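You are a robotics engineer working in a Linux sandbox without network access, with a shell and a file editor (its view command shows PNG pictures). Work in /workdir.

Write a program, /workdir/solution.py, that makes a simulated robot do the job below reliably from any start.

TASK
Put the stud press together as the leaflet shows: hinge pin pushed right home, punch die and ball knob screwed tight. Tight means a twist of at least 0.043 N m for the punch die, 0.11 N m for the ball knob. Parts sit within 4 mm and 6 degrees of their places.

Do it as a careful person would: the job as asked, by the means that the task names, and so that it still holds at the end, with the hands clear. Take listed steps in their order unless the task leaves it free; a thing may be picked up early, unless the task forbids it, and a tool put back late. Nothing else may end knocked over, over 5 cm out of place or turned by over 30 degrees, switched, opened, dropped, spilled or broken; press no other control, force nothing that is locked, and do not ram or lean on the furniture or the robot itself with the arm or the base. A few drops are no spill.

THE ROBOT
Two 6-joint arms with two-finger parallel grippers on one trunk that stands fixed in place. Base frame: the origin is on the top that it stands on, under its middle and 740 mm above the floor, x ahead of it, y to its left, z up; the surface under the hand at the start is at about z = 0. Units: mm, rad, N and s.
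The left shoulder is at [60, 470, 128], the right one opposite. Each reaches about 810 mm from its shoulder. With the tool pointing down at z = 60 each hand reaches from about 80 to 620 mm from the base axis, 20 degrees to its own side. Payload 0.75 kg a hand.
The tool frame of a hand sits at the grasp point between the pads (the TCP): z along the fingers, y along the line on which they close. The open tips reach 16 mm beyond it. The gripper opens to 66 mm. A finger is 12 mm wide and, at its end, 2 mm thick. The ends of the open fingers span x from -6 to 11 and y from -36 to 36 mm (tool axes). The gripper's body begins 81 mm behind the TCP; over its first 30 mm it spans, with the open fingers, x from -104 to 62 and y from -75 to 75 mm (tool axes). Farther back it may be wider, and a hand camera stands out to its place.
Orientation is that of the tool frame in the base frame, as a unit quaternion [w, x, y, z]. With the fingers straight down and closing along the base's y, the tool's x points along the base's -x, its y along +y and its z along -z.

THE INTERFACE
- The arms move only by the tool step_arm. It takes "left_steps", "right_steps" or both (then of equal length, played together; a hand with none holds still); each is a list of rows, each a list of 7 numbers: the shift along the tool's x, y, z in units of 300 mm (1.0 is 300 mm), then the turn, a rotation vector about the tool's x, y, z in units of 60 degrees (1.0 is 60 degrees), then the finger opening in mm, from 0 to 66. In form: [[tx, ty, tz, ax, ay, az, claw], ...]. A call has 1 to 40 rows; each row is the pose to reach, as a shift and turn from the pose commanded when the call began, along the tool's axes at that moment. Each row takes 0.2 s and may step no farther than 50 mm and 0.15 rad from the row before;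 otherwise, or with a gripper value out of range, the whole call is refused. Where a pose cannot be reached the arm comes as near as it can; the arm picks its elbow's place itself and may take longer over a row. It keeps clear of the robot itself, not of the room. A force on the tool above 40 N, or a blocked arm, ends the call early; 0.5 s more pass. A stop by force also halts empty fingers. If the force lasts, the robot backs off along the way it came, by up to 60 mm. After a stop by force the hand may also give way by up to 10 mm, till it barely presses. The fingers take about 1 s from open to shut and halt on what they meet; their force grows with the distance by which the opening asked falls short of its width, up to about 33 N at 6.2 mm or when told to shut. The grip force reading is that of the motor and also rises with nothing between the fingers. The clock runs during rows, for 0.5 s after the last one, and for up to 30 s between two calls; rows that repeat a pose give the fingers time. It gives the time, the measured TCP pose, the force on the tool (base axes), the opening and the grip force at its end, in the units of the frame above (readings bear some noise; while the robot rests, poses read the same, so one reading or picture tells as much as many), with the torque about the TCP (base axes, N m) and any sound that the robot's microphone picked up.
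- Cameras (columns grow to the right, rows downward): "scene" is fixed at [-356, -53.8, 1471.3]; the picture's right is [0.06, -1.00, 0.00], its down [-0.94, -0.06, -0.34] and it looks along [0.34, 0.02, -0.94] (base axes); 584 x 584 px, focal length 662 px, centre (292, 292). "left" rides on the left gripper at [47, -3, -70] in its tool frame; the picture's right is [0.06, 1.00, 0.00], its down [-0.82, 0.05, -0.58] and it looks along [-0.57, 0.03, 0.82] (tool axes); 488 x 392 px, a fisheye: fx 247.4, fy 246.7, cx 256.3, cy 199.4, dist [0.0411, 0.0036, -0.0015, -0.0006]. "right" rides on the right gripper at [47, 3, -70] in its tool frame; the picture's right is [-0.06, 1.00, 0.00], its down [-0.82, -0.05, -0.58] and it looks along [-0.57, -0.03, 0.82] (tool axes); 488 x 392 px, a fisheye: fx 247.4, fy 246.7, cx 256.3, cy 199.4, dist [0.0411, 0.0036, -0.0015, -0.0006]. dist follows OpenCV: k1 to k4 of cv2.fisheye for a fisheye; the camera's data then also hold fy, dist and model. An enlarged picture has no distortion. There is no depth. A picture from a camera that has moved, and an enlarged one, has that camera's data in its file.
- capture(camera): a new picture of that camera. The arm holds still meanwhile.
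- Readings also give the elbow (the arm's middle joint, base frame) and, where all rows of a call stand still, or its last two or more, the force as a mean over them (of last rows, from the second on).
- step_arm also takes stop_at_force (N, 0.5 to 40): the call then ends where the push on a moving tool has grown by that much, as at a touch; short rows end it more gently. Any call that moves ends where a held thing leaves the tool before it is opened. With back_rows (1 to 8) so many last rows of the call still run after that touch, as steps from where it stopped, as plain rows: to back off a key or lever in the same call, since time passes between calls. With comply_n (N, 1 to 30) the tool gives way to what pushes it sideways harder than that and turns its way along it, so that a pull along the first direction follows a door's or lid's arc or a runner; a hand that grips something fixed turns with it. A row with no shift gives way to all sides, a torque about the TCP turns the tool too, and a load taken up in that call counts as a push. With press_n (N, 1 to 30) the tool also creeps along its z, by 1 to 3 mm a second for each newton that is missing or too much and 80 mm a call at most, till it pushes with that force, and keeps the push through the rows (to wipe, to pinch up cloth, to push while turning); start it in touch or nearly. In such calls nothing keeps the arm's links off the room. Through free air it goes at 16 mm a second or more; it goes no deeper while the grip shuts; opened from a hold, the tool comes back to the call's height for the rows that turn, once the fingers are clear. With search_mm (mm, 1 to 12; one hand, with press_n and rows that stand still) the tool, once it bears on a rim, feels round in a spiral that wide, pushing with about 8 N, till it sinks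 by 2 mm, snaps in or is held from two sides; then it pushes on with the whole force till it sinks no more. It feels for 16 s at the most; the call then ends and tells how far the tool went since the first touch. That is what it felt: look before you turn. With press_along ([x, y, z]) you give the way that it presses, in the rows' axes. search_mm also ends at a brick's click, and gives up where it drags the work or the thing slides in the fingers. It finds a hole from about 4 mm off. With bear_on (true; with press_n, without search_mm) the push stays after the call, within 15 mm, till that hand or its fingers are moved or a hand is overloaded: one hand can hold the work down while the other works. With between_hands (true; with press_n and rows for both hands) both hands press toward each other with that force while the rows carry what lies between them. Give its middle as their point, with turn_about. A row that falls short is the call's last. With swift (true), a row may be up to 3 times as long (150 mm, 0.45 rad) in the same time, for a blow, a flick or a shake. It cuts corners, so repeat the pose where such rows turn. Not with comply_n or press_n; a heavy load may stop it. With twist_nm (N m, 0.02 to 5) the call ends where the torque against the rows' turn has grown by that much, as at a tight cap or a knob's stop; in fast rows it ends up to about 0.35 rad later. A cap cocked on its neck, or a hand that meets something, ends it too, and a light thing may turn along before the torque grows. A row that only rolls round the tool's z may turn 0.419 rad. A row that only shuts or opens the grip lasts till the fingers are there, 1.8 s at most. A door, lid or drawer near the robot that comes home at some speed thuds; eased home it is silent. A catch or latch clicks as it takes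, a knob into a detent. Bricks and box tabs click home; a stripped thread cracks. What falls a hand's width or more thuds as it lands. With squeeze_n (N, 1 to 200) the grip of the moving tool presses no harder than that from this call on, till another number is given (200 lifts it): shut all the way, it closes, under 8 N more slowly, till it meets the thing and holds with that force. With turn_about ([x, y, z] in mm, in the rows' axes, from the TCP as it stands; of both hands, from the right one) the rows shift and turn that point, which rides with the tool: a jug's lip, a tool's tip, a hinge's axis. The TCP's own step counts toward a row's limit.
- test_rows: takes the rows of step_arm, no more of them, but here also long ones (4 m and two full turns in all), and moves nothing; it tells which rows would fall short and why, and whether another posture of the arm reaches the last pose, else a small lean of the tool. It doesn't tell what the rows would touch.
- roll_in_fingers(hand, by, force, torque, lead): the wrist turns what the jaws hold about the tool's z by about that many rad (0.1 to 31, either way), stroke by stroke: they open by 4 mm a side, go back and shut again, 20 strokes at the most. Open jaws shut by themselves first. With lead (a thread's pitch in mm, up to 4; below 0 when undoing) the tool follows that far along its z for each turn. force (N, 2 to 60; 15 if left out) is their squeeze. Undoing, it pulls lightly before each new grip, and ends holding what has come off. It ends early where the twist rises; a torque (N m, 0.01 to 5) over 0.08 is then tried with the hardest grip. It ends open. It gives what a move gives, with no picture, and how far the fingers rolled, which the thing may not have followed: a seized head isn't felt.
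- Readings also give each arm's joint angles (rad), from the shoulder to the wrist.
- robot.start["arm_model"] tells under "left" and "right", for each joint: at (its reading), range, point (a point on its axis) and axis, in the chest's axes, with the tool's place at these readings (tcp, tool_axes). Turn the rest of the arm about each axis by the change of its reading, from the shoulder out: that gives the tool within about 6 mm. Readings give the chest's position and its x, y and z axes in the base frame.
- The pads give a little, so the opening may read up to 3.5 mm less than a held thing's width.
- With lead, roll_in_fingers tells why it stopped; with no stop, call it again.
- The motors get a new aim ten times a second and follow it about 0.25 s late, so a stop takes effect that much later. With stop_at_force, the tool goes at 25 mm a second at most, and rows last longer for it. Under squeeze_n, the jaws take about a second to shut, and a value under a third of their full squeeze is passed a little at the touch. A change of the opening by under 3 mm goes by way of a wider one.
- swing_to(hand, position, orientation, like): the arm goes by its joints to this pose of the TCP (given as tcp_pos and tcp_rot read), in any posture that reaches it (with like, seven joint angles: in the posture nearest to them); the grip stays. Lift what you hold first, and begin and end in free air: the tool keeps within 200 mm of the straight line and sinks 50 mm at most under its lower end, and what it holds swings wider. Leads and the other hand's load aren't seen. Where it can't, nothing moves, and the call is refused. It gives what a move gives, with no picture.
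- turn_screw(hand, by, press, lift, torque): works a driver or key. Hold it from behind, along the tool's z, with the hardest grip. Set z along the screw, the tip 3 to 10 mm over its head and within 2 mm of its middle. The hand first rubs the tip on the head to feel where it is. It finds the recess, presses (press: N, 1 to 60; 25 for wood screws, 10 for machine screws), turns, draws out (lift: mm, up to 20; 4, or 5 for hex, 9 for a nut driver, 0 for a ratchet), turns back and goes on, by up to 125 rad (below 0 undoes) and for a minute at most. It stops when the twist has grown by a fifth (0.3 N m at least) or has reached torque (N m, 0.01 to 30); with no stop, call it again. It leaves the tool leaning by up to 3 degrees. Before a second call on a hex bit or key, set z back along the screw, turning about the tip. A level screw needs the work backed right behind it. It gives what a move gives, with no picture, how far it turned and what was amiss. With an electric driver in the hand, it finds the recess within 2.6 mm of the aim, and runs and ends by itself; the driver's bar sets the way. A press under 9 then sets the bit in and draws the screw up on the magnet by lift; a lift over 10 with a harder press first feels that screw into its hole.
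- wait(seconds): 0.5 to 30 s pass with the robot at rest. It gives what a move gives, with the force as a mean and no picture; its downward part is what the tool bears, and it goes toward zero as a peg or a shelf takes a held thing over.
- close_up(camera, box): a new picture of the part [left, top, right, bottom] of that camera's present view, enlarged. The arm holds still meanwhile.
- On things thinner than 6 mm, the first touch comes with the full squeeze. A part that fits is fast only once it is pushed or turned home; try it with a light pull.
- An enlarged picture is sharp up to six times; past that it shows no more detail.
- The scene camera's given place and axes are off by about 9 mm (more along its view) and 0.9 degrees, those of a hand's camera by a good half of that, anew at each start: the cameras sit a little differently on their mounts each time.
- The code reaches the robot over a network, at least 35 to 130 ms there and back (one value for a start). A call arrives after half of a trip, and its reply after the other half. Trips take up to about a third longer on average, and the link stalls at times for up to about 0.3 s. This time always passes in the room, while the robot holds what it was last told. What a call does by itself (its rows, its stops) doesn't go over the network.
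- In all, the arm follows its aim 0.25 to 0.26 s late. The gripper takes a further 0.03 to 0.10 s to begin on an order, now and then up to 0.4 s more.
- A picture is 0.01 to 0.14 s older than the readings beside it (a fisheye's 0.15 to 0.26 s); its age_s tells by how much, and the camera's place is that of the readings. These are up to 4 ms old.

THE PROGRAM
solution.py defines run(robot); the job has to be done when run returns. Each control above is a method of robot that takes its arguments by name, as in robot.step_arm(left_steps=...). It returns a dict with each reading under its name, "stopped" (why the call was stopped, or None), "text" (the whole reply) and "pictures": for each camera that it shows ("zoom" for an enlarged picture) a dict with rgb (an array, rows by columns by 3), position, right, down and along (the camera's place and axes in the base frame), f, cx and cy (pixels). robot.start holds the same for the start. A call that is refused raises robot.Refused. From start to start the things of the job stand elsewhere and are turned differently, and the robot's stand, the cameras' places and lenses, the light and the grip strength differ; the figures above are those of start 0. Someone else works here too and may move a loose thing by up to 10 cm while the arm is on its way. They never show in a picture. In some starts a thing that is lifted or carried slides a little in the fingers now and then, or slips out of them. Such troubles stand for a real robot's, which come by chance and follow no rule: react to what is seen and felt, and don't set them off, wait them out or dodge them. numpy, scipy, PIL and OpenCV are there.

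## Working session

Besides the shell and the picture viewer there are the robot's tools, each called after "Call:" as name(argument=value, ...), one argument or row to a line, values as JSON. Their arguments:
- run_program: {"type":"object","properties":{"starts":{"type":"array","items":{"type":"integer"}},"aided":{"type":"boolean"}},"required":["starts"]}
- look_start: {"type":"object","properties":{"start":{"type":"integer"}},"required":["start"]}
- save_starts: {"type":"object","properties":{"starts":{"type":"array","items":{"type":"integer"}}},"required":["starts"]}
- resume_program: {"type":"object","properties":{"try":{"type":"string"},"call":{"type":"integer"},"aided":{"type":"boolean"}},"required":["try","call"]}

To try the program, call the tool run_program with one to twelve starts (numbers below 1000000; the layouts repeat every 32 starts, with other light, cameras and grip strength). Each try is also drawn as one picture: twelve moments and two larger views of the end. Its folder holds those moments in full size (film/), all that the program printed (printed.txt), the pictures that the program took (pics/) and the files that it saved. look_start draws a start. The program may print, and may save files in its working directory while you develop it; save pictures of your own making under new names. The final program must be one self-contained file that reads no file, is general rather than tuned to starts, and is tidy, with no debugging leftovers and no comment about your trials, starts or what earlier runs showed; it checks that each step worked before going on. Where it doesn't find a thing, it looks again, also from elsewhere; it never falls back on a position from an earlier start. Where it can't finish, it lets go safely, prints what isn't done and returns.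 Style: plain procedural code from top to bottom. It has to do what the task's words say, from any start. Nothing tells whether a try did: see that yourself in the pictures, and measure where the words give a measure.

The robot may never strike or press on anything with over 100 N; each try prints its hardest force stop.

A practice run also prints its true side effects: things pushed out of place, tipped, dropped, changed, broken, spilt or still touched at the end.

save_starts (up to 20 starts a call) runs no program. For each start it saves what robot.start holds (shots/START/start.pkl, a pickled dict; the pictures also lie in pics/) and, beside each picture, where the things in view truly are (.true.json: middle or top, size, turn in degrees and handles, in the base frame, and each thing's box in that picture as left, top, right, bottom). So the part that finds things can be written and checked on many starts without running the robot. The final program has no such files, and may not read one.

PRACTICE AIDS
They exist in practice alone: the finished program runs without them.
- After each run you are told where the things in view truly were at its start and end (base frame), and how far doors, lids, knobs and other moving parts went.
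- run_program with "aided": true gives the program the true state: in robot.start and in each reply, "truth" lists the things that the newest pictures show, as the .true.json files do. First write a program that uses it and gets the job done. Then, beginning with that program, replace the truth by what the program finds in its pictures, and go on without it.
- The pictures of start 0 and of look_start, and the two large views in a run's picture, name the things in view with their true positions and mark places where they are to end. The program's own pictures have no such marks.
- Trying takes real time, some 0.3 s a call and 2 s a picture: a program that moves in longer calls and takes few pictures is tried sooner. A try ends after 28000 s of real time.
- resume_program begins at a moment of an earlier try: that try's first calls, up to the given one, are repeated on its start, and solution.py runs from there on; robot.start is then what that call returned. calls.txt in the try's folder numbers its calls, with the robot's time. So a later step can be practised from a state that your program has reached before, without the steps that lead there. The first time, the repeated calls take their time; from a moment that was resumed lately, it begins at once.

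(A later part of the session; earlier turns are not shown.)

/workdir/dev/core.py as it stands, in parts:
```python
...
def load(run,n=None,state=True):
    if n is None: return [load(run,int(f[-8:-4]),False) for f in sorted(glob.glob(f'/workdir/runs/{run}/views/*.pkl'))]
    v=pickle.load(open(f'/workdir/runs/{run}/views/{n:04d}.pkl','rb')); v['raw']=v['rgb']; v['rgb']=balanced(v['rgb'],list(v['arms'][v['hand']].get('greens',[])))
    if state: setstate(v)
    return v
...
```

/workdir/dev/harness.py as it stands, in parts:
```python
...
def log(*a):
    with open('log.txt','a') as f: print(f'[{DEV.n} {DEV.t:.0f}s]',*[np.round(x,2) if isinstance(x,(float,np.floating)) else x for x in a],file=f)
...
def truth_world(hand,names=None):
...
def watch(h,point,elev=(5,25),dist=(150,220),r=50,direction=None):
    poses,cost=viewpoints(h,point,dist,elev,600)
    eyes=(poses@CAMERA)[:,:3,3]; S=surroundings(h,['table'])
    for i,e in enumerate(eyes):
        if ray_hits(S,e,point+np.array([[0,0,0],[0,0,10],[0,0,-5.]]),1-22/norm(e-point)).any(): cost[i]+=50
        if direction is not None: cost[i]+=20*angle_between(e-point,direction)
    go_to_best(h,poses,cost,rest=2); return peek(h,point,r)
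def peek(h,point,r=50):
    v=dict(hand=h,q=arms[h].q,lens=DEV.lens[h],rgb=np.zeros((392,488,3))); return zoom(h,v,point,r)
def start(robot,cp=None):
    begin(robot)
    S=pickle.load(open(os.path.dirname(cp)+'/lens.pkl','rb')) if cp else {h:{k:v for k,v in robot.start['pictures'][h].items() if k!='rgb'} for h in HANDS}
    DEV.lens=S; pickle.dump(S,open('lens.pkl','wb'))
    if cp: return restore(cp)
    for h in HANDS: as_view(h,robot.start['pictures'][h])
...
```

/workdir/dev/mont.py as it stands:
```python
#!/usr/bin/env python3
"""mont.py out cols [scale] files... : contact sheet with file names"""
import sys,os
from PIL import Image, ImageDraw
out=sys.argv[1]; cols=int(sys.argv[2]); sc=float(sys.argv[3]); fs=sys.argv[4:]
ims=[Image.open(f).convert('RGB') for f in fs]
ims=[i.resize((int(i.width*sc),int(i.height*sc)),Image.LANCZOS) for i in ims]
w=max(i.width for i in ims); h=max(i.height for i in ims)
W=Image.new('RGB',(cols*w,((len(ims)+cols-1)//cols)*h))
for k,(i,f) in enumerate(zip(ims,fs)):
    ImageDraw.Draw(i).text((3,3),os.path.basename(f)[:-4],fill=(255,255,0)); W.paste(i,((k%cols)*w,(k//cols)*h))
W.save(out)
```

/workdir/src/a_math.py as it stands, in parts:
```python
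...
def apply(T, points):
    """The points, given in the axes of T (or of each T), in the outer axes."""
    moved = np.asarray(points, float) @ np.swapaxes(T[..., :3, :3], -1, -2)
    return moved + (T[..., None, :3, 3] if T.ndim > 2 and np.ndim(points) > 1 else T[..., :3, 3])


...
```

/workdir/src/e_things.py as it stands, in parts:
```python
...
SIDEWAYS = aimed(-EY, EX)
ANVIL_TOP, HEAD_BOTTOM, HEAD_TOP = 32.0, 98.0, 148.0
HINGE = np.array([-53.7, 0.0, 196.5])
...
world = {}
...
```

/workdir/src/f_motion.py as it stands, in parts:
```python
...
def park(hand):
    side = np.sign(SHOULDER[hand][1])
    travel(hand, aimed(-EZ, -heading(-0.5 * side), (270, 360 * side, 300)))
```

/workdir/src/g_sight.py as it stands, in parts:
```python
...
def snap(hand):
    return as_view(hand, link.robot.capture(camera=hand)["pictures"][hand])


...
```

```bash
cd /workdir && cat src/g_sight.py; cat dev/harness.py dev/tools.py dev/core.py dev/last.sh dev/build.py dev/exp3.py
```

```text
# ---------------------------------------------------------------- looking, and learning the arms' errors

CAMERA = shift(47, 0, -70) @ turn(EY, -35 * DEG) @ turn(EZ, np.pi / 2)
ARM_NOISE = np.diag([0.25] * 3 + [0.0012] * 3) ** 2
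survey = SimpleNamespace(sightings=[], stands=[], doubt=np.diag(np.tile(ARM_DOUBT, 2) ** 2))


def as_view(hand, picture):
    """A picture with the posture in which it was taken."""
    arm = arms[hand]
    told = pose(np.stack([picture["right"], picture["down"], picture["along"]], 1), picture["position"])
    if not hasattr(arm, "mount"):
        arm.mount = inv(ideal_pose(hand, arm.q)) @ pose(rotation(rotvec(told)), told[:3, 3])
    lens = {key: picture[key] for key in ("f", "fy", "cx", "cy", "dist", "model") if key in picture}
    return dict(rgb=balanced(picture["rgb"], arm.greens), lens=lens, hand=hand, q=arm.q, gap=arm.gap)


def snap(hand):
    return as_view(hand, link.robot.capture(camera=hand)["pictures"][hand])


def zoom(hand, view, point, radius):
    """An enlarged picture of a ball round the point, which the view shows."""
    X = apply(inv(camera_pose(view)), point)
    half = np.clip(view["lens"]["f"] * radius / norm(X), 42, 190)
    size = np.array(view["rgb"].shape[1::-1])
    middle = np.clip(project(view, X), half, size - half)
    box = np.round([*middle - half, *middle + half]).tolist()
    return as_view(hand, link.robot.close_up(camera=hand, box=box)["pictures"]["zoom"])


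def mount_pose(hand):
    return nudge(arms[hand].mount, arms[hand].errors[-6:])


def camera_pose(view):
    return tool_pose(view["hand"], view["q"]) @ mount_pose(view["hand"])


def camera_rates(view, point):
    """The camera's pose, and how each of the arm's errors moves a point that it sees."""
    T, rates = chain_pose(view["hand"], view["q"], arms[view["hand"]].errors)
    camera = T @ mount_pose(view["hand"])
    from_camera = carry(point - camera[:3, 3])
    rates = np.hstack([carry(point - T[:3, 3]) @ rates, from_camera @ np.kron(np.eye(2), T[:3, :3])])
    both = np.zeros((6, len(survey.doubt)))
    first = HANDS.index(view["hand"]) * len(ARM_DOUBT)
    both[:, first:first + len(ARM_DOUBT)] = rates
    return camera, both, from_camera @ ARM_NOISE @ from_camera.T


def stand_rates(index):
    """How x, y and yaw of one of the frame's stands move it."""
    rates = np.zeros((6, len(survey.doubt)))
    rates[[0, 1, 5], 2 * len(ARM_DOUBT) + 3 * index + np.arange(3)] = 1
    return rates


def new_stand(T, mm, rad):
    """Notes that the frame now stands near T."""
    survey.stands.append(np.array([T[0, 3], T[1, 3], azimuth(T[:3, 0])]))
    survey.doubt = np.pad(survey.doubt, (0, 3))
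    survey.doubt[-3:, -3:] = np.diag([mm, mm, rad]) ** 2
    world["frame"] = standing(T[0, 3], T[1, 3], 0, azimuth(T[:3, 0]))


def adjust():
    """Finds the errors of both arms and the frame's stands that explain all sightings best."""
    belief = 1 / np.append(np.tile(ARM_DOUBT, 2), [100, 100, 1] * len(survey.stands)) ** 2
    for _ in range(4):
        A = np.diag(belief)
        b = -belief * np.pad(np.append(*(arms[hand].errors for hand in HANDS)), (0, 3 * len(survey.stands)))
        for seen in survey.sightings:
            x, y, yaw = survey.stands[seen["stand"]]
            T = standing(x, y, 0, yaw)
            camera, rates, noise = camera_rates(seen, T[:3, 3])
            rates = stand_rates(seen["stand"]) - rates
            miss = offset(T, camera @ seen["pose"])
            weight = np.linalg.solve(np.eye(6) + seen["gained"] @ noise, seen["gained"])
            weight = weight / (1 + seen.get("misfit", 0) / 30)
            A, b = A + rates.T @ weight @ rates, b + rates.T @ weight @ miss
            seen["terms"] = rates, miss, weight
        survey.doubt = np.linalg.inv(A)
        step = survey.doubt @ b
        for seen in survey.sightings:
            rates, miss, weight = seen.pop("terms")
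            seen["misfit"] = (miss - rates @ step) @ weight @ (miss - rates @ step)
        for hand, part in zip(HANDS, step[:2 * len(ARM_DOUBT)].reshape(2, -1)):
            arms[hand].errors = arms[hand].errors + part
        survey.stands = list(survey.stands + step[2 * len(ARM_DOUBT):].reshape(-1, 3))
    x, y, yaw = survey.stands[-1]
    world["frame"] = standing(x, y, 0, yaw)


def screens(view, skip=()):
    """What may hide a thing in the view: the fingers, the other arm and the known things."""
    fingers = [limb_solid(a, np.add(a, np.subtract(b, a) * 0.5), 6) for a, b, _, _ in hand_limbs(view["gap"])[6:]]
    fingers += [limb_solid(np.add(a, b) / 2, b, 11) for a, b, _, _ in hand_limbs(view["gap"])[6:]]
    solids = placed(fingers, tool_pose(view["hand"], view["q"])) + ROOM[2:]
    for name, T in world.items():
        if name not in skip:
            solids += placed(MODELS[name]["solids"], T)
    return solids + arm_solids(other(view["hand"]))


def outline_score(view, camera, tinted, model, T, shifts, reach):
    """For T moved by each shift: how much more of the tint lies just inside its outline than outside."""
    points, _, out = contour(model, apply(inv(T), camera[:3, 3]))
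    every = len(points) // 100 + 1
    points, out = apply(T, points[::every]), out[::every] @ T[:3, :3].T
    sides = points + shifts[:, None] + np.reshape([-reach, reach], (2, 1, 1, 1)) * out
    uv = project(view, apply(inv(camera), sides.reshape(-1, 3)).reshape(sides.shape))
    inside, outside = sample(tinted, uv)
    return np.mean((inside - outside) * in_picture(view, uv[1]), -1)


def grid(span, pitch, T=np.eye(4)):
    """Shifts that cover a square in the xy plane of T."""
    steps = np.arange(-(span // pitch), span // pitch + 1) * pitch
    return np.stack(np.meshgrid(steps, steps, 0), -1).reshape(-1, 3) @ T[:3, :3].T


def fit_frame(view, T):
    """Fits the frame's outline in the view, starting from T. Returns a sighting."""
    camera, rates, noise = camera_rates(view, T[:3, 3])
    rates = stand_rates(len(survey.stands) - 1) - rates
    doubt = 2 * (rates @ survey.doubt @ rates.T + noise)
    middle = apply(T, (-40, 0, 100))
    spread = np.sqrt(np.trace((carry(middle - T[:3, 3]) @ doubt @ carry(middle - T[:3, 3]).T)[:3, :3]))
    if spread > 4:
        shifts = grid(min(2 * spread, 45), 3, aimed(middle - camera[:3, 3], (0.3, 0.5, 0.7)))
        tinted = cv2.GaussianBlur(blue(view["rgb"]), (0, 0), 1.5)
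        T = moved(T, *shifts[outline_score(view, camera, tinted, MODELS["frame"], T, shifts, 4).argmax()])
    pixels = min(spread, 5) * view["lens"]["f"] / norm(middle - camera[:3, 3])
    reaches = [reach for reach in (24, 16, 11, 8, 6, 6, 4) if reach < 2 * pixels + 3] + [3, 3, 2]
    T, gained, share = fit_edges([view], [camera], MODELS["frame"], T, doubt, reaches, [screens(view, ["frame"])])
    miss = offset(world["frame"], T)
    surprise = miss @ gained @ np.linalg.solve(np.eye(6) + doubt @ gained, miss)
    return dict(hand=view["hand"], q=view["q"], pose=inv(camera) @ T, gained=gained, share=share,
                stand=len(survey.stands) - 1, good=share > 0.6 and surprise < 25)


def sight_frame(view):
    """Learns from the frame's outline in the view. Tells whether it was where it should be."""
    seen = fit_frame(view, world["frame"])
    if seen["good"]:
        survey.sightings.append(seen)
        adjust()
    return seen["good"]


def search_frame(view):
    """Looks for the frame all over the middle of the table and, if it is there, takes that as its stand."""
    camera, tinted = camera_pose(view), cv2.GaussianBlur(blue(view["rgb"]), (0, 0), 2.0)
    found = []
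    for yaw in np.arange(0, 360, 10) * DEG:
        T = standing(200, 0, 0, yaw) @ inv(FRAME_MIDDLE)
        for span, pitch in ((140, 10), (16, 4)):
            shifts = grid(span, pitch)
            scores = outline_score(view, camera, tinted, MODELS["frame"], T, shifts, 3 + pitch / 3)
            T = moved(T, *shifts[scores.argmax()])
        found.append((scores.max(), T))
    new_stand(T, 20, 0.12)
    fits = []
    for _, T in sorted(found, key=lambda item: -item[0])[:6]:
        world["frame"] = T
        fits.append((fit_frame(view, T), T))
    seen, T = max(fits, key=lambda fit: fit[0]["share"] * fit[0]["good"])
    survey.stands[-1][:] = T[0, 3], T[1, 3], azimuth(T[:3, 0])
    if seen["good"] and seen["share"] > 0.7:
        survey.sightings.append(seen)
        adjust()
        return True
    del world["frame"]
    return False


def camera_at(eyes, target, ups):
    """Tool poses whose camera looks from each eye at the target; the fingers show on the `ups` side."""
    cameras = aimed(np.subtract(target, eyes), np.cross(ups, np.subtract(target, eyes)), eyes)
    return cameras @ turn(EX, -6 * DEG) @ inv(CAMERA)


def viewpoints(hand, target, distances, elevations, count=160, skip=()):
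    """Random tool poses from which the hand's camera sees the target, and what each costs."""
    dice = link.dice
    rise = dice.uniform(*elevations, count) * DEG
    away = heading(dice.uniform(-np.pi, np.pi, count)) * np.cos(rise)[:, None] + np.outer(np.sin(rise), EZ)
    away[:, :2] += 0.3 * unit(SHOULDER[hand] - target)[:2] * np.cos(rise)[:, None]
    eyes = target + unit(away) * dice.uniform(*distances, (count, 1))
    poses = camera_at(eyes, target, dice.normal(size=(count, 3)))
    load = (arms[hand].held, arms[hand].grip) if arms[hand].held else None
    cost = rate_poses(hand, poses[:, None], surroundings(hand, skip), load=load, want=30, need=20)
    cost += 1.5 * np.abs(rough_joints(hand, poses) - arms[hand].q).max(1)
    return poses[np.isfinite(cost)], cost[np.isfinite(cost)]


def go_to_best(hand, poses, cost, **options):
    """Travels to the cheapest pose that there is a way to, and tells which it was."""
    for i in np.argsort(cost)[:6]:
        if np.isfinite(cost[i]):
            end = exact_joints(hand, poses[i])
            route = find_route(hand, arms[hand].q, end, surroundings(hand))
            if route:
                follow_route(hand, route, **options)
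                return i
    raise Setback(f"the {hand} arm has no free way")


def study_frame(hand, count):
    """Looks at the frame from the sides that tell most about the arm's errors. Tells how often it fitted."""
    fitted = 0
    for _ in range(count):
        middle = apply(world["frame"], (-40, 0, 100))
        poses, cost = viewpoints(hand, middle, (230, 300), (10, 65), 300)
        for i, T in enumerate(poses):
            _, rates, noise = camera_rates(dict(hand=hand, q=rough_joints(hand, T)), middle)
            rates = stand_rates(len(survey.stands) - 1) - rates
            cost[i] -= 2.5 * np.linalg.slogdet(rates @ survey.doubt @ rates.T + 2 * noise)[1]
        go_to_best(hand, poses, cost, rest=2)
        fitted += sight_frame(snap(hand))
    return fitted


def find_frame(hand):
    """Looks at the middle of the table, from one side after another, until the frame is found."""
    world.pop("frame", None)
    for _ in range(6):
        go_to_best(hand, *viewpoints(hand, np.array([200, 0, 90]), (330, 380), (30, 50), 300), rest=2)
        if search_frame(snap(hand)):
            return
    raise Setback("the frame was not found")

import sys,traceback
DEV=SimpleNamespace(n=0,t=0,truth={},views=[],last=None,t0=time.time())
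def log(*a):
    with open('log.txt','a') as f: print(f'[{DEV.n} {DEV.t:.0f}s]',*[np.round(x,2) if isinstance(x,(float,np.floating)) else x for x in a],file=f)
NAMES={'stud press frame':'frame','cup die':'cup','return spring':'spring','press lever':'lever','hinge pin':'pin','punch die':'punch','ball knob':'knob','stud press leaflet':'leaflet'}
def _note(r):
    for t in r.get('truth') or []: DEV.truth[NAMES.get(t['name'],t['name'])]=t
    if 't' in r: DEV.t=r['t']
    DEV.last=r
def extra(r): return [l for l in r['text'].split('\n') if l and not l.startswith(('left_','right_','chest','t:','left joints','right joints'))]
class Proxy:
    def __init__(s,r): s.r=r; s.start=r.start; s.Refused=r.Refused; _note(r.start)
    def __getattr__(s,k):
        def f(**kw):
            DEV.n+=1; r=getattr(s.r,k)(**kw); _note(r)
            if k not in('capture','close_up') and (extra(r) or r.get('stopped')): log('   >',k,{a:b for a,b in kw.items() if 'steps' not in a},r.get('stopped'),extra(r))
            return r
        return f
_as_view=as_view
def as_view(hand,picture):
    v=_as_view(hand,picture); v['n']=DEV.n
    os.makedirs('views',exist_ok=True)
    pickle.dump(dict(v,rgb=picture['rgb'],truth=dict(DEV.truth),world=dict(world),arms={h:dict(vars(a)) for h,a in arms.items()}),open(f'views/{DEV.n:04d}.pkl','wb'))
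    return v
def checkpoint(tag,**more):
    pickle.dump(dict(n=DEV.n,arms={h:vars(a) for h,a in arms.items()},world=world,survey=vars(survey),truth=DEV.truth,more=more,job=vars(job) if 'job' in globals() else {}),open(f'cp_{tag}.pkl','wb')); log('CHECKPOINT',tag,'call',DEV.n,'real',round(time.time()-DEV.t0))
def restore(path):
    d=pickle.load(open(path,'rb')); DEV.n=d['n']; DEV.truth=d['truth']
    for h in HANDS: vars(arms[h]).update(d['arms'][h])
    world.clear(); world.update(d['world']); vars(survey).update(d['survey'])
    if 'job' in globals(): vars(job).update(d['job'])
    return d['more']
def begin(robot):
    link.robot=Proxy(robot)
    if 'left_tcp_pos' in robot.start: take_readings(robot.start)
def truth(*names):
    link.robot.capture(camera='scene'); F=world.get('frame',np.eye(4))
    log('TRUTH',[(n,DEV.truth[n]['centre'],'in frame',apply(inv(F),DEV.truth[n]['centre']).round(1).tolist(),DEV.truth[n]['yaw'],DEV.truth[n]['tilt']) for n in names if n in DEV.truth])
def st(h,tag='',ref=None):
    a=arms[h]; T=tool_pose(h); F=world['frame']
    log(tag,h[0],'tcp(frame)',apply(inv(F),T[:3,3]).round(1),'lag',(offset(T,tool_pose(h,a.goal))*[1,1,1,57,57,57]).round(1),'F',(a.force@F[:3,:3]).round(1),'T',(a.torque@F[:3,:3]).round(2),'gap',a.gap,a.squeeze)
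def true_frame():
    t=DEV.truth['frame']; return standing(*t['centre'][:2],0,(t['yaw']-90)*DEG)@inv(FRAME_MIDDLE)
def truth_world(hand,names=None):
    S=SHOULDER[hand]; a=azimuth((world['frame']@FRAME_MIDDLE)[:3,3]-S)-azimuth(np.array(DEV.truth['frame']['centre'])-S)
    M=shift(*S)@turn(EZ,a)@shift(*-S)
    for n,t in DEV.truth.items():
        if n=='frame' or (names and n not in names): continue
        c=t['centre']; y=t['yaw']*DEG
        if n in('die tray','lever tray'): T=standing(c[0],c[1],0,y+np.pi/2)
        elif n=='leaflet': T=standing(c[0],c[1],0,y+np.pi/2)@shift(-96,0,0)
        elif n=='lever': T=standing(c[0],c[1],23,y-np.pi/2)@shift(-95,-2.5,0)@turn(EZ,-13*DEG)
        elif n=='knob': T=shift(c[0],c[1],c[2]-1)
        elif n=='pin': T=standing(*c,y)@turn(EX,t['tilt']*DEG)@shift(0,0,-28)
        else: T=standing(c[0],c[1],t['foot_top_z'][0])
        world[n]=M@T
def watch(h,point,elev=(5,25),dist=(150,220),r=50,direction=None):
    poses,cost=viewpoints(h,point,dist,elev,600)
    eyes=(poses@CAMERA)[:,:3,3]; S=surroundings(h,['table'])
    for i,e in enumerate(eyes):
        if ray_hits(S,e,point+np.array([[0,0,0],[0,0,10],[0,0,-5.]]),1-22/norm(e-point)).any(): cost[i]+=50
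        if direction is not None: cost[i]+=20*angle_between(e-point,direction)
    go_to_best(h,poses,cost,rest=2); return peek(h,point,r)
def peek(h,point,r=50):
    v=dict(hand=h,q=arms[h].q,lens=DEV.lens[h],rgb=np.zeros((392,488,3))); return zoom(h,v,point,r)
def start(robot,cp=None):
    begin(robot)
    S=pickle.load(open(os.path.dirname(cp)+'/lens.pkl','rb')) if cp else {h:{k:v for k,v in robot.start['pictures'][h].items() if k!='rgb'} for h in HANDS}
    DEV.lens=S; pickle.dump(S,open('lens.pkl','wb'))
    if cp: return restore(cp)
    for h in HANDS: as_view(h,robot.start['pictures'][h])
def report(h):
    log(h,'offs',(arms[h].errors[JOINT_LINKS]*57.3).round(2),'mount',(arms[h].errors[-6:]*[1,1,1,57,57,57]).round(1),'frame err',(offset(true_frame(),world['frame'])[[0,1,5]]*[1,1,57]).round(1) if 'frame' in DEV.truth else '',[(round(float(s['share']),2),round(float(s['misfit']),1)) for s in survey.sightings if s['hand']==h])
import pickle,os,time
np.set_printoptions(precision=2,suppress=True,linewidth=170)
def draw(view,camera,items,sc=1,found=True,scr=()):
    im=np.clip(view['rgb'],0,255).astype(np.uint8)[...,::-1].copy(); im=cv2.resize(im,None,fx=sc,fy=sc,interpolation=cv2.INTER_CUBIC)
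    for model,T in items:
        P,_,_=contour(model,apply(inv(T),camera[:3,3]),model.get('inner',False)); uv=project(view,apply(inv(camera)@T,P))
        if found:
            m,r,s,e=edge_terms(view,camera,model,T,3,scr)
            for u in e[s>0.15]: cv2.circle(im,tuple(np.round(((u+.5)*sc-.5)*8).astype(int)),6,(0,255,0),-1,cv2.LINE_AA,3)
        for u in uv[in_picture(view,uv)]: cv2.circle(im,tuple(np.round(((u+.5)*sc-.5)*8).astype(int)),5,(0,0,255),-1,cv2.LINE_AA,3)
    return im
def sheet(ims,cols,fn='/tmp/m.png'):
    h=max(i.shape[0] for i in ims); w=max(i.shape[1] for i in ims); W=np.zeros((h*((len(ims)+cols-1)//cols),w*cols,3),np.uint8)
    for k,i in enumerate(ims): W[k//cols*h:k//cols*h+i.shape[0],k%cols*w:k%cols*w+i.shape[1]]=i
    cv2.imwrite(fn,W)
def toview(pic): return dict(rgb=cv2.GaussianBlur(pic['rgb'].astype(np.float32),(0,0),0.6),lens={k:v for k,v in pic.items() if k!='rgb'})
def campose(pic): return pose(np.stack([pic['right'],pic['down'],pic['along']],1),pic['position'])
def rect(view,C,O,U,V,ur,vr,sc=4,grid=10):
    u=np.arange(ur[0],ur[1],1/sc); v=np.arange(vr[1],vr[0],-1/sc); uu,vv=np.meshgrid(u,v)
    X=np.array(O)+uu[...,None]*np.array(U)+vv[...,None]*np.array(V)
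    m=project(view,apply(inv(C),X)).astype(np.float32); im=cv2.remap(np.clip(view['rgb'],0,255).astype(np.uint8)[...,::-1].copy(),m,None,cv2.INTER_CUBIC)
    o=im.copy()
    for g in range(int(np.ceil(ur[0]/grid))*grid,int(ur[1]),grid):
        x=int((g-ur[0])*sc); cv2.line(o,(x,0),(x,9999),(0,255,255),1)
        if g%(2*grid)==0: [cv2.putText(i,str(g),(x+2,12),0,0.4,(0,0,255),1) for i in (im,o)]
    for g in range(int(np.ceil(vr[0]/grid))*grid,int(vr[1]),grid):
        y=int((vr[1]-g)*sc); cv2.line(o,(0,y),(9999,y),(0,255,255),1)
        if g%(2*grid)==0: [cv2.putText(i,str(g),(2,y-2),0,0.4,(0,0,255),1) for i in (im,o)]
    return cv2.addWeighted(im,0.75,o,0.25,0)
import glob,pickle,sys,time,os,json
for _f in sorted(glob.glob('/workdir/src/[a-z]_*.py')): exec(compile(open(_f).read(),_f,'exec'))
exec(open('/workdir/dev/tools.py').read())
def load(run,n=None,state=True):
    if n is None: return [load(run,int(f[-8:-4]),False) for f in sorted(glob.glob(f'/workdir/runs/{run}/views/*.pkl'))]
    v=pickle.load(open(f'/workdir/runs/{run}/views/{n:04d}.pkl','rb')); v['raw']=v['rgb']; v['rgb']=balanced(v['rgb'],list(v['arms'][v['hand']].get('greens',[])))
    if state: setstate(v)
    return v
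def setstate(v):
    for h in HANDS: vars(arms[h]).update(v['arms'][h])
    world.clear(); world.update(v['world'])
def setcp(run,tag):
    d=pickle.load(open(f'/workdir/runs/{run}/cp_{tag}.pkl','rb'))
    for h in HANDS: vars(arms[h]).update(d['arms'][h])
    world.clear(); world.update(d['world']); vars(survey).update(d['survey'])
    if 'job' in globals(): vars(job).update(d['job'])
    return d
def tframe(v): t=v['truth']['frame']; return standing(*t['centre'][:2],0,(t['yaw']-90)*DEG)@inv(FRAME_MIDDLE)
def label(im,t): cv2.putText(im,str(t),(4,16),0,0.55,(0,255,255),2); return im
#!/bin/bash
# last.sh [n zooms] : log + montage of last zooms of newest run
R=$(ls -d /workdir/runs/* | tail -1); echo $R; cut -c1-${3:-330} $R/log.txt
F=$(ls $R/pics/*zoom.png 2>/dev/null | tail -${1:-6}); [ -n "$F" ] && python3 /workdir/dev/mont.py /tmp/m.png ${2:-3} 0.9 $F
import glob,sys
s=''.join(open(f).read() for f in sorted(glob.glob('/workdir/src/[a-z]_*.py')))
if len(sys.argv)>1: s+=''.join(open(f'/workdir/dev/{n}.py').read() for n in ['tools','harness']+sys.argv[1:])
compile(s,'solution.py','exec'); open('/workdir/solution.py','w').write(s); print(len(s.split('\n')),'lines')
def run(robot):
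    start(robot); park('right'); find_frame('left')
    for h in HANDS:
        truth_world(h); study_frame(h,6); report(h); park(h)
    checkpoint('cal')
    h='left'; truth_world(h); F=world['frame']
    place=F@shift(0,0,ANVIL_TOP-15)
    tool,c=choose_grasp(h,'cup',round_grasps(15+9.5,[-50,-55,-60,-65],11),36,22,place,(0,19)); log('cup',c,tool)
    take(h,'cup',tool,36); st(h,'took'); log(arms[h].grip); peek(h,tool[:3,3],60)
    slide(h,moved(tool,z=30),5); st(h,'lifted'); peek(h,tool_pose(h)[:3,3],60); truth('cup')
    G=inv(arms[h].grip); tools=place@SPINS[:,None]@shift(0,0,np.array([0,19]))@G
    i=rate_poses(h,tools,surroundings(h),30,want=8,need=.5).argmin(); low,high=tools[i]
    out=moved(high,*(-60*heading(azimuth(high[:3,2]))))
    travel(h,out); slide(h,high,10); log(settle(h,high,0.6)); st(h,'above'); truth('cup'); peek(h,place[:3,3]+20*EZ,60)
    watch('right',place[:3,3]+20*EZ); checkpoint('cupabove',low=low,high=high)
    for k in range(1,7):
        slide(h,moved(high,z=-4*k),2,lean=True); st(h,f'down {k}'); truth('cup')
    peek('right',place[:3,3]+20*EZ)
    set_fingers(h,34); st(h,'open'); truth('cup'); arms[h].held=None
    slide(h,back(tool_pose(h),60),10); truth('cup'); peek('right',place[:3,3]+20*EZ); world['cup']=place; checkpoint('cup')
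```

View /workdir/start0/pics/000_scene.png

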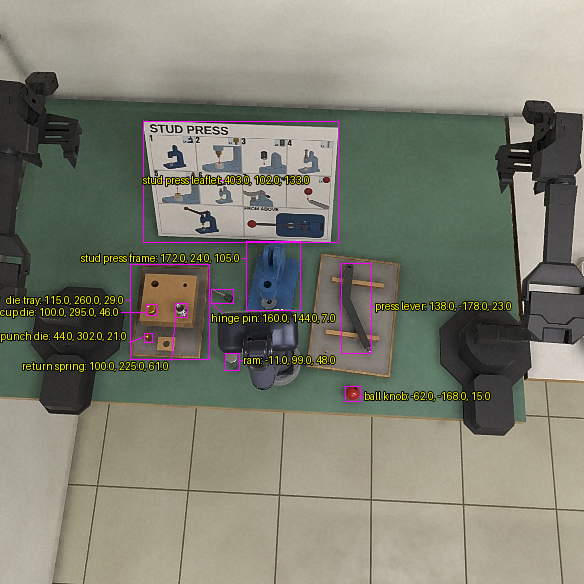

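```bash
cd /workdir && ls runs runs/012_start2 runs/012_start2/pics shots/2 shots/2/pics; cat shots/2/pics/*scene*.true.json | python3 -c "
import json,sys
d=json.load(sys.stdin)
for t in (d if isinstance(d,list) else d['things']): print(t)"
```

```text
runs:
002_start0
003_start0
004_start0
004_start32
004_start64
005_start0
005_start32
006_start0
007_start0
008_start0
009_start0
009_start5
009_start9
010_start5
010_start9
011_start15
011_start2
012_start2

runs/012_start2:
calls.txt
cp_cal.pkl
cp_cup.pkl
cp_cupabove.pkl
film
film.png
lens.pkl
log.txt
pics
printed.txt
solution.py
views

runs/012_start2/pics:
000_left.json
000_left.png
000_right.json
000_right.png
000_scene.json
000_scene.png
004_left.json
004_left.png
007_left.json
007_left.png
010_left.json
010_left.png
012_left.json
012_left.png
015_left.json
015_left.png
018_left.json
018_left.png
021_left.json
021_left.png
025_right.json
025_right.png
028_right.json
028_right.png
031_right.json
031_right.png
035_right.json
035_right.png
038_right.json
038_right.png
041_right.json
041_right.png
054_zoom.json
054_zoom.png
056_zoom.json
056_zoom.png
057_scene.json
057_scene.png
067_scene.json
067_scene.png
068_zoom.json
068_zoom.png
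070_zoom.json
070_zoom.png
073_scene.json
073_scene.png
075_scene.json
075_scene.png
077_scene.json
077_scene.png
079_scene.json
079_scene.png
081_scene.json
081_scene.png
083_scene.json
083_scene.png
084_zoom.json
084_zoom.png
086_scene.json
086_scene.png
088_scene.json
088_scene.png
089_zoom.json
089_zoom.png

shots/2:
pics
start.pkl

shots/2/pics:
000_left.json
000_left.png
000_left.true.json
000_right.json
000_right.png
000_right.true.json
000_scene.json
000_scene.png
000_scene.true.json
{'name': 'stud press frame', 'centre': [240.0, 11.0, 105.0], 'size': [104.0, 180.0, 211.0], 'yaw': 162.0, 'tilt': 0, 'foot_top_z': [0.0, 211.0], 'box': [310, 157, 418, 289]}
{'name': 'cup die', 'centre': [150.0, 245.0, 46.0], 'size': [22.0, 22.0, 29.0], 'yaw': -90.0, 'tilt': 0, 'foot_top_z': [31.0, 60.0], 'box': [202, 144, 218, 161]}
{'name': 'return spring', 'centre': [150.0, 175.0, 61.0], 'size': [23.0, 22.0, 30.0], 'yaw': -90.0, 'tilt': 0, 'foot_top_z': [46.0, 76.0], 'box': [233, 170, 251, 192]}
{'name': 'ram', 'centre': [27.0, 89.0, 48.0], 'size': [27.0, 27.0, 96.0], 'yaw': 13.0, 'tilt': 0, 'foot_top_z': [0.0, 96.0], 'box': [210, 264, 232, 294]}
{'name': 'press lever', 'centre': [176.0, -212.0, 23.0], 'size': [10.0, 59.0, 215.0], 'yaw': -72.0, 'tilt': 90, 'foot_top_z': [18.0, 28.0], 'box': [413, 288, 482, 428]}
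{'name': 'hinge pin', 'centre': [300.0, 152.0, 7.0], 'size': [16.0, 16.0, 56.0], 'yaw': 8.0, 'tilt': 84, 'foot_top_z': [-5.0, 19.0], 'box': [309, 129, 341, 153]}
{'name': 'punch die', 'centre': [92.0, 27.0, 15.0], 'size': [15.0, 15.0, 30.0], 'yaw': 168.0, 'tilt': 0, 'foot_top_z': [0.0, 30.0], 'box': [282, 279, 292, 292]}
{'name': 'ball knob', 'centre': [-6.0, -203.0, 16.0], 'size': [33.0, 33.0, 31.0], 'yaw': -150.0, 'tilt': 0, 'foot_top_z': [0.0, 31.0], 'box': [341, 433, 365, 457]}
{'name': 'stud press leaflet', 'centre': [438.0, 10.0, 133.0], 'size': [420.0, 193.0, 265.0], 'yaw': -88.0, 'tilt': 0, 'foot_top_z': [0.0, 265.0], 'box': [310, 0, 581, 272]}
{'name': 'lever tray', 'centre': [165.0, -205.0, 9.0], 'size': [190.0, 280.0, 18.0], 'yaw': -90.0, 'tilt': 0, 'foot_top_z': [0.0, 18.0], 'box': [322, 250, 549, 479]}
{'name': 'die tray', 'centre': [165.0, 210.0, 29.0], 'size': [160.0, 225.0, 58.0], 'yaw': -90.0, 'tilt': 0, 'foot_top_z': [0.0, 58.0], 'box': [148, 92, 324, 259]}
```

```bash
cd /workdir && cat runs/012_start2/log.txt | cut -c1-260; ls /tmp/*.png /workdir/dev/*.png 2>/dev/null | head -30; python3 dev/mont.py /tmp/m.png 3 0.9 runs/012_start2/pics/*zoom.png
```

```text
[15 42s] left offs [ 0.    0.37 -0.02 -0.55 -3.26  0.31] mount [-2.   0.8  6.7 -0.3  0.4  0. ] frame err [10.3 -2.2 -0.8] [(0.74, 3.7), (0.65, 5.7), (0.8, 3.4), (0.79, 1.7), (0.72, 0.8), (0.73, 0.9), (0.86, 0.5)]
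[29 85s] right offs [-0.6   0.69 -0.96  0.43 -0.44 -3.48] mount [ 1.1 -0.9 -2.5 -0.   0.5 -0.1] frame err [ 9.7 -0.9 -0.8] [(0.73, 1.2), (0.93, 1.7), (0.83, 0.3), (0.8, 0.5), (0.87, 0.4), (0.79, 0.2)]
[30 91s] CHECKPOINT cal call 30 real 79
[30 91s] cup 22.99 [[  0.63   0.19  -0.75 162.04]
 [  0.12  -0.98  -0.15 248.15]
 [ -0.77   0.    -0.64  62.57]
 [  0.     0.     0.     1.  ]]
[38 105s] took l tcp(frame) [162.  159.7  62.5] lag [ 0.1  0.7  0.1  0.1  0.  -0.2] F [-0.9 -5.3 -0.1] T [ 0.1   0.05 -0.04] gap 20.6 33.4
[38 105s] [[ 0.63  0.11 -0.77 18.91]
 [ 0.18 -0.98 -0.    0.  ]
 [-0.76 -0.13 -0.64 26.63]
 [ 0.    0.    0.    1.  ]]
[40 107s] lifted l tcp(frame) [163.2 159.3  91.2] lag [-0.4 -1.1  1.4 -0.4  0.2  0.2] F [ 0.3  0.4 -4.9] T [-0.15  0.11  0.07] gap 20.6 33.5
[42 107s] TRUTH [('cup', [150.0, 249.0, 75.0], 'in frame', [159.0, 171.0, 75.0], -91.0, 0)]
[50 117s] False
[50 117s] above l tcp(frame) [ 7.8 -2.2 67.5] lag [ 1.3 -1.5 -0.3 -0.3 -0.3  0.2] F [-0.5 -0.3 -2.2] T [-0.08 -0.06  0.06] gap 20.6 33.2
[51 117s] TRUTH [('cup', [254.0, 49.0, 51.0], 'in frame', [3.2, 8.0, 51.0], -61.0, 1)]
[54 123s] CHECKPOINT cupabove call 54 real 117
[55 124s] down 1 l tcp(frame) [ 7.2 -4.3 68. ] lag [-0.2  0.  -4.4  0.3  0.1  0. ] F [ 0.  -0.1  1.1] T [ 0.09 -0.13 -0.08] gap 20.6 33.7
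[56 124s] TRUTH [('cup', [256.0, 48.0, 52.0], 'in frame', [2.9, 5.8, 52.0], -60.0, 0)]
[57 125s] down 2 l tcp(frame) [ 6.8 -4.5 66.1] lag [-0.2  0.5 -6.5  0.4 -0.  -0. ] F [-0.4 -0.1  3.6] T [ 0.08 -0.13 -0.04] gap 20.6 33.1
[58 125s] TRUTH [('cup', [256.0, 47.0, 50.0], 'in frame', [2.0, 5.5, 50.0], -60.0, 0)]
[59 126s] down 3 l tcp(frame) [ 6.1 -5.  66. ] lag [ -0.5   1.3 -10.4   0.8  -0.2  -0.2] F [2.6 2.6 8.2] T [ 0.14 -0.16 -0.05] gap 20.6 32.8
[60 126s] TRUTH [('cup', [256.0, 46.0, 50.0], 'in frame', [1.0, 5.2, 50.0], -60.0, 0)]
[61 127s] down 4 l tcp(frame) [ 5.3 -5.7 65.9] lag [ -0.8   2.3 -14.3   1.2  -0.2  -0.3] F [ 3.4  2.7 11.2] T [ 0.07 -0.2   0.05] gap 20.6 33.1
[62 127s] TRUTH [('cup', [257.0, 45.0, 50.0], 'in frame', [0.4, 3.9, 50.0], -60.0, 1)]
[63 128s] down 5 l tcp(frame) [ 4.6 -5.8 65.9] lag [ -0.8   3.  -18.3   1.6  -0.3  -0.3] F [ 3.3  1.2 14.5] T [ 0.23 -0.23 -0.09] gap 20.6 33.1
[64 128s] TRUTH [('cup', [257.0, 44.0, 50.0], 'in frame', [-0.5, 3.6, 50.0], -60.0, 1)]
[65 130s] down 6 l tcp(frame) [ 4.1 -6.3 65.8] lag [ -1.    3.6 -22.2   2.   -0.4  -0.2] F [ 3.8  0.6 18.9] T [ 0.32 -0.26 -0.16] gap 20.6 33.2
[66 130s] TRUTH [('cup', [257.0, 43.0, 50.0], 'in frame', [-1.5, 3.3, 50.0], -60.0, 1)]
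[68 131s] open l tcp(frame) [ 6.4 -6.1 51.1] lag [-0.6 -2.2 14.7 -1.1  0.1 -0.1] F [ 0.2 -0.8  6.2] T [ 0.14 -0.08 -0.05] gap 33.6 0.1
[69 131s] TRUTH [('cup', [257.0, 43.0, 50.0], 'in frame', [-1.5, 3.3, 50.0], -60.0, 0)]
[71 133s] TRUTH [('cup', [257.0, 43.0, 50.0], 'in frame', [-1.5, 3.3, 50.0], -60.0, 0)]
[72 133s] CHECKPOINT cup call 72 real 135
/tmp/f.png
/tmp/m.png
/tmp/m0.png
/tmp/m1.png
/tmp/m2.png
```

View /tmp/m.png

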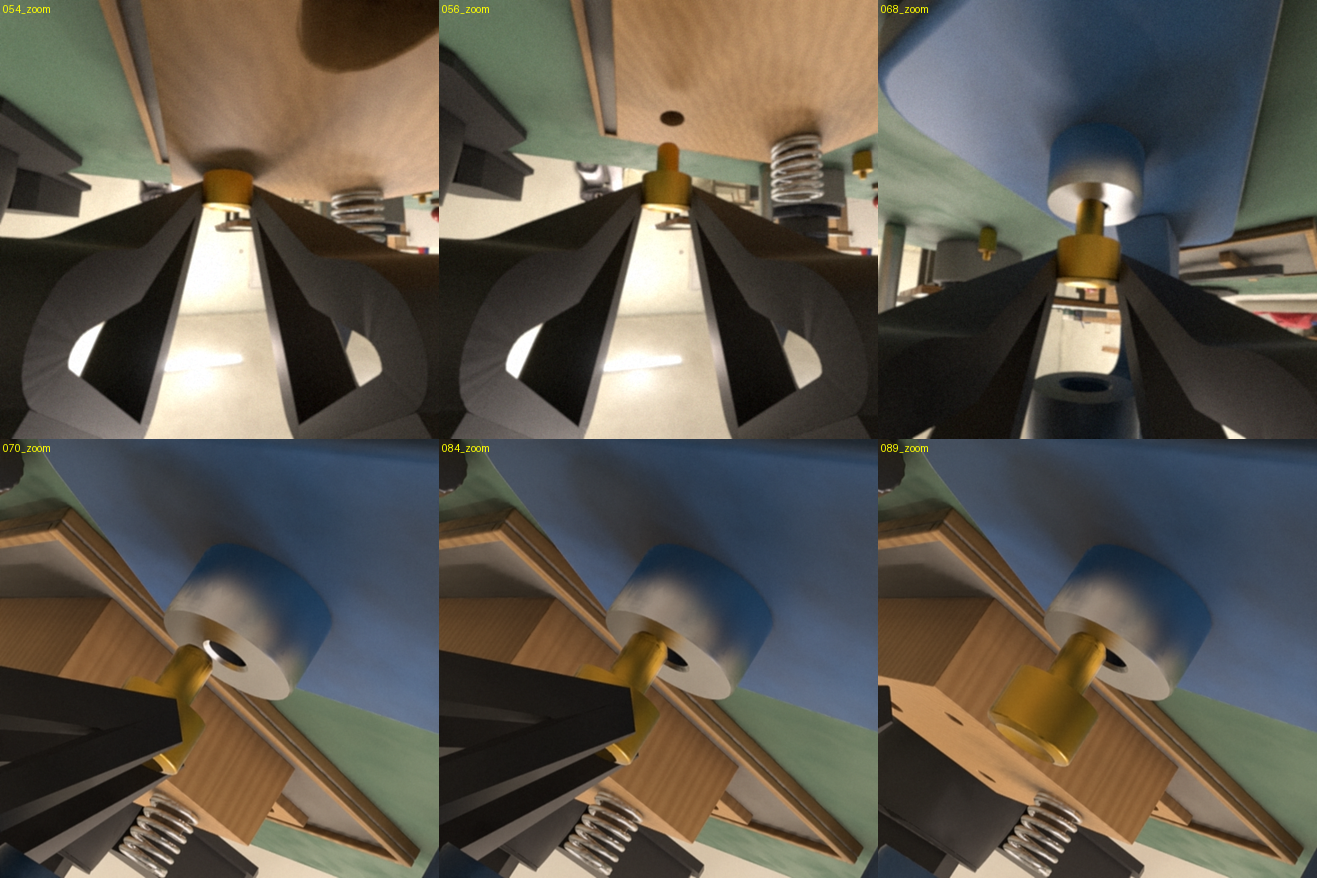

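```bash
cd /workdir && sed -i 's/ANVIL_TOP, HEAD_BOTTOM, HEAD_TOP = 32.0/ANVIL_TOP, HEAD_BOTTOM, HEAD_TOP = 35.6/' src/e_things.py && cat > dev/exp4.py <<'E'
def run(robot):
    start(robot,'/workdir/runs/012_start2/cp_cal.pkl')
    for h,items in (('left',[('ram',48,62),('punch',15,25),('pin',28,40),('spring',15,30),('die tray',30,150)]),('right',[('knob',0,28),('lever',0,130),('lever tray',0,170)])):
        truth_world(h)
        for n,z,r in items:
            p=apply(world[n],(90,15,0) if n=='lever' else (0,0,z))
            for el in ((8,22),(35,50),(70,88)):
                try:
                    watch(h,p,el,(max(140,1.7*r),max(190,2*r)),r); log(n,el); 
                    if r>100: snap(h)
                    if n=='lever':
                        peek(h,world[n][:3,3],30); peek(h,apply(world[n],(192,57,0)),30)
                except Exception as e: log(n,el,repr(e))
        park(h)
    F=world['frame']
    for el in ((35,50),(70,88)):
        watch('right',apply(F,(-20,0,165)),el,(150,190),65)
    watch('right',apply(F,(0,0,35)),(15,30),(140,180),30)
E
python3 dev/build.py exp4
```

```text
1193 lines
```

Call:
resume_program(
  try="012_start2",
  call=30,
  aided=true,
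)

```text
start 2: the program ran to its end; ended at 208 s after 67 calls; force stops 0; side effects: none; picture: runs/013_start2/film.png
truly, at the start (base frame, mm): stud press frame middle [240.0, 11.0, 105.0], turned 162.0 degrees; cup die middle [150.0, 245.0, 46.0], turned -90.0 degrees; return spring middle [150.0, 175.0, 61.0], turned -90.0 degrees; ram middle [27.0, 89.0, 48.0], turned 13.0 degrees; press lever middle [176.0, -212.0, 23.0], turned -72.0 degrees; hinge pin middle [300.0, 152.0, 7.0], turned 8.0 degrees; punch die middle [92.0, 27.0, 15.0], turned 168.0 degrees; ball knob middle [-6.0, -203.0, 16.0], turned -150.0 degrees; stud press leaflet middle [438.0, 10.0, 133.0], turned -88.0 degrees; lever tray middle [165.0, -205.0, 9.0], turned -90.0 degrees; die tray middle [165.0, 210.0, 29.0], turned -90.0 degrees
truly, at the end (base frame, mm): stud press frame middle [240.0, 11.0, 105.0], turned 162.0 degrees; cup die middle [150.0, 245.0, 46.0], turned -90.0 degrees; return spring middle [150.0, 175.0, 61.0], turned -90.0 degrees; ram middle [27.0, 89.0, 48.0], turned 13.0 degrees; press lever middle [176.0, -212.0, 23.0], turned -72.0 degrees; hinge pin middle [300.0, 152.0, 7.0], turned 8.0 degrees; punch die middle [92.0, 27.0, 15.0], turned 168.0 degrees; ball knob middle [-6.0, -203.0, 16.0], turned -150.0 degrees; stud press leaflet middle [438.0, 10.0, 133.0], turned -88.0 degrees; lever tray middle [165.0, -205.0, 9.0], turned -90.0 degrees; die tray middle [165.0, 210.0, 29.0], turned -90.0 degrees
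```

```bash
cd /workdir && cat runs/013_start2/log.txt | cut -c1-200; ls runs/013_start2/views; F=$(ls runs/013_start2/pics/*zoom.png); python3 dev/mont.py /tmp/m1.png 4 0.8 $(echo "$F" | head -12); python3 dev/mont.py /tmp/m2.png 4 0.8 $(echo "$F" | tail -n +13)
```

```text
[32 97s] ram (8, 22)
[34 100s] ram (35, 50)
[36 106s] ram (70, 88)
[36 106s] punch (8, 22) Setback('the left arm has no free way')
[38 112s] punch (35, 50)
[40 115s] punch (70, 88)
[40 115s] pin (8, 22) Setback('the left arm has no free way')
[42 120s] pin (35, 50)
[44 123s] pin (70, 88)
[46 127s] spring (8, 22)
[48 130s] spring (35, 50)
[50 134s] spring (70, 88)
[52 138s] die tray (8, 22)
[55 142s] die tray (35, 50)
[58 145s] die tray (70, 88)
[62 155s] knob (8, 22)
[64 158s] knob (35, 50)
[66 162s] knob (70, 88)
[68 166s] lever (8, 22)
[73 170s] lever (35, 50)
[78 174s] lever (70, 88)
[83 179s] lever tray (8, 22)
[86 182s] lever tray (35, 50)
[89 186s] lever tray (70, 88)
0032.pkl
0034.pkl
0036.pkl
0038.pkl
0040.pkl
0042.pkl
0044.pkl
0046.pkl
0048.pkl
0050.pkl
0052.pkl
0053.pkl
0055.pkl
0056.pkl
0058.pkl
0059.pkl
0062.pkl
0064.pkl
0066.pkl
0068.pkl
0069.pkl
0070.pkl
0071.pkl
0073.pkl
0074.pkl
0075.pkl
0076.pkl
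0078.pkl
0079.pkl
0080.pkl
0081.pkl
0083.pkl
0084.pkl
0086.pkl
0087.pkl
0089.pkl
0090.pkl
0093.pkl
0095.pkl
0097.pkl
```

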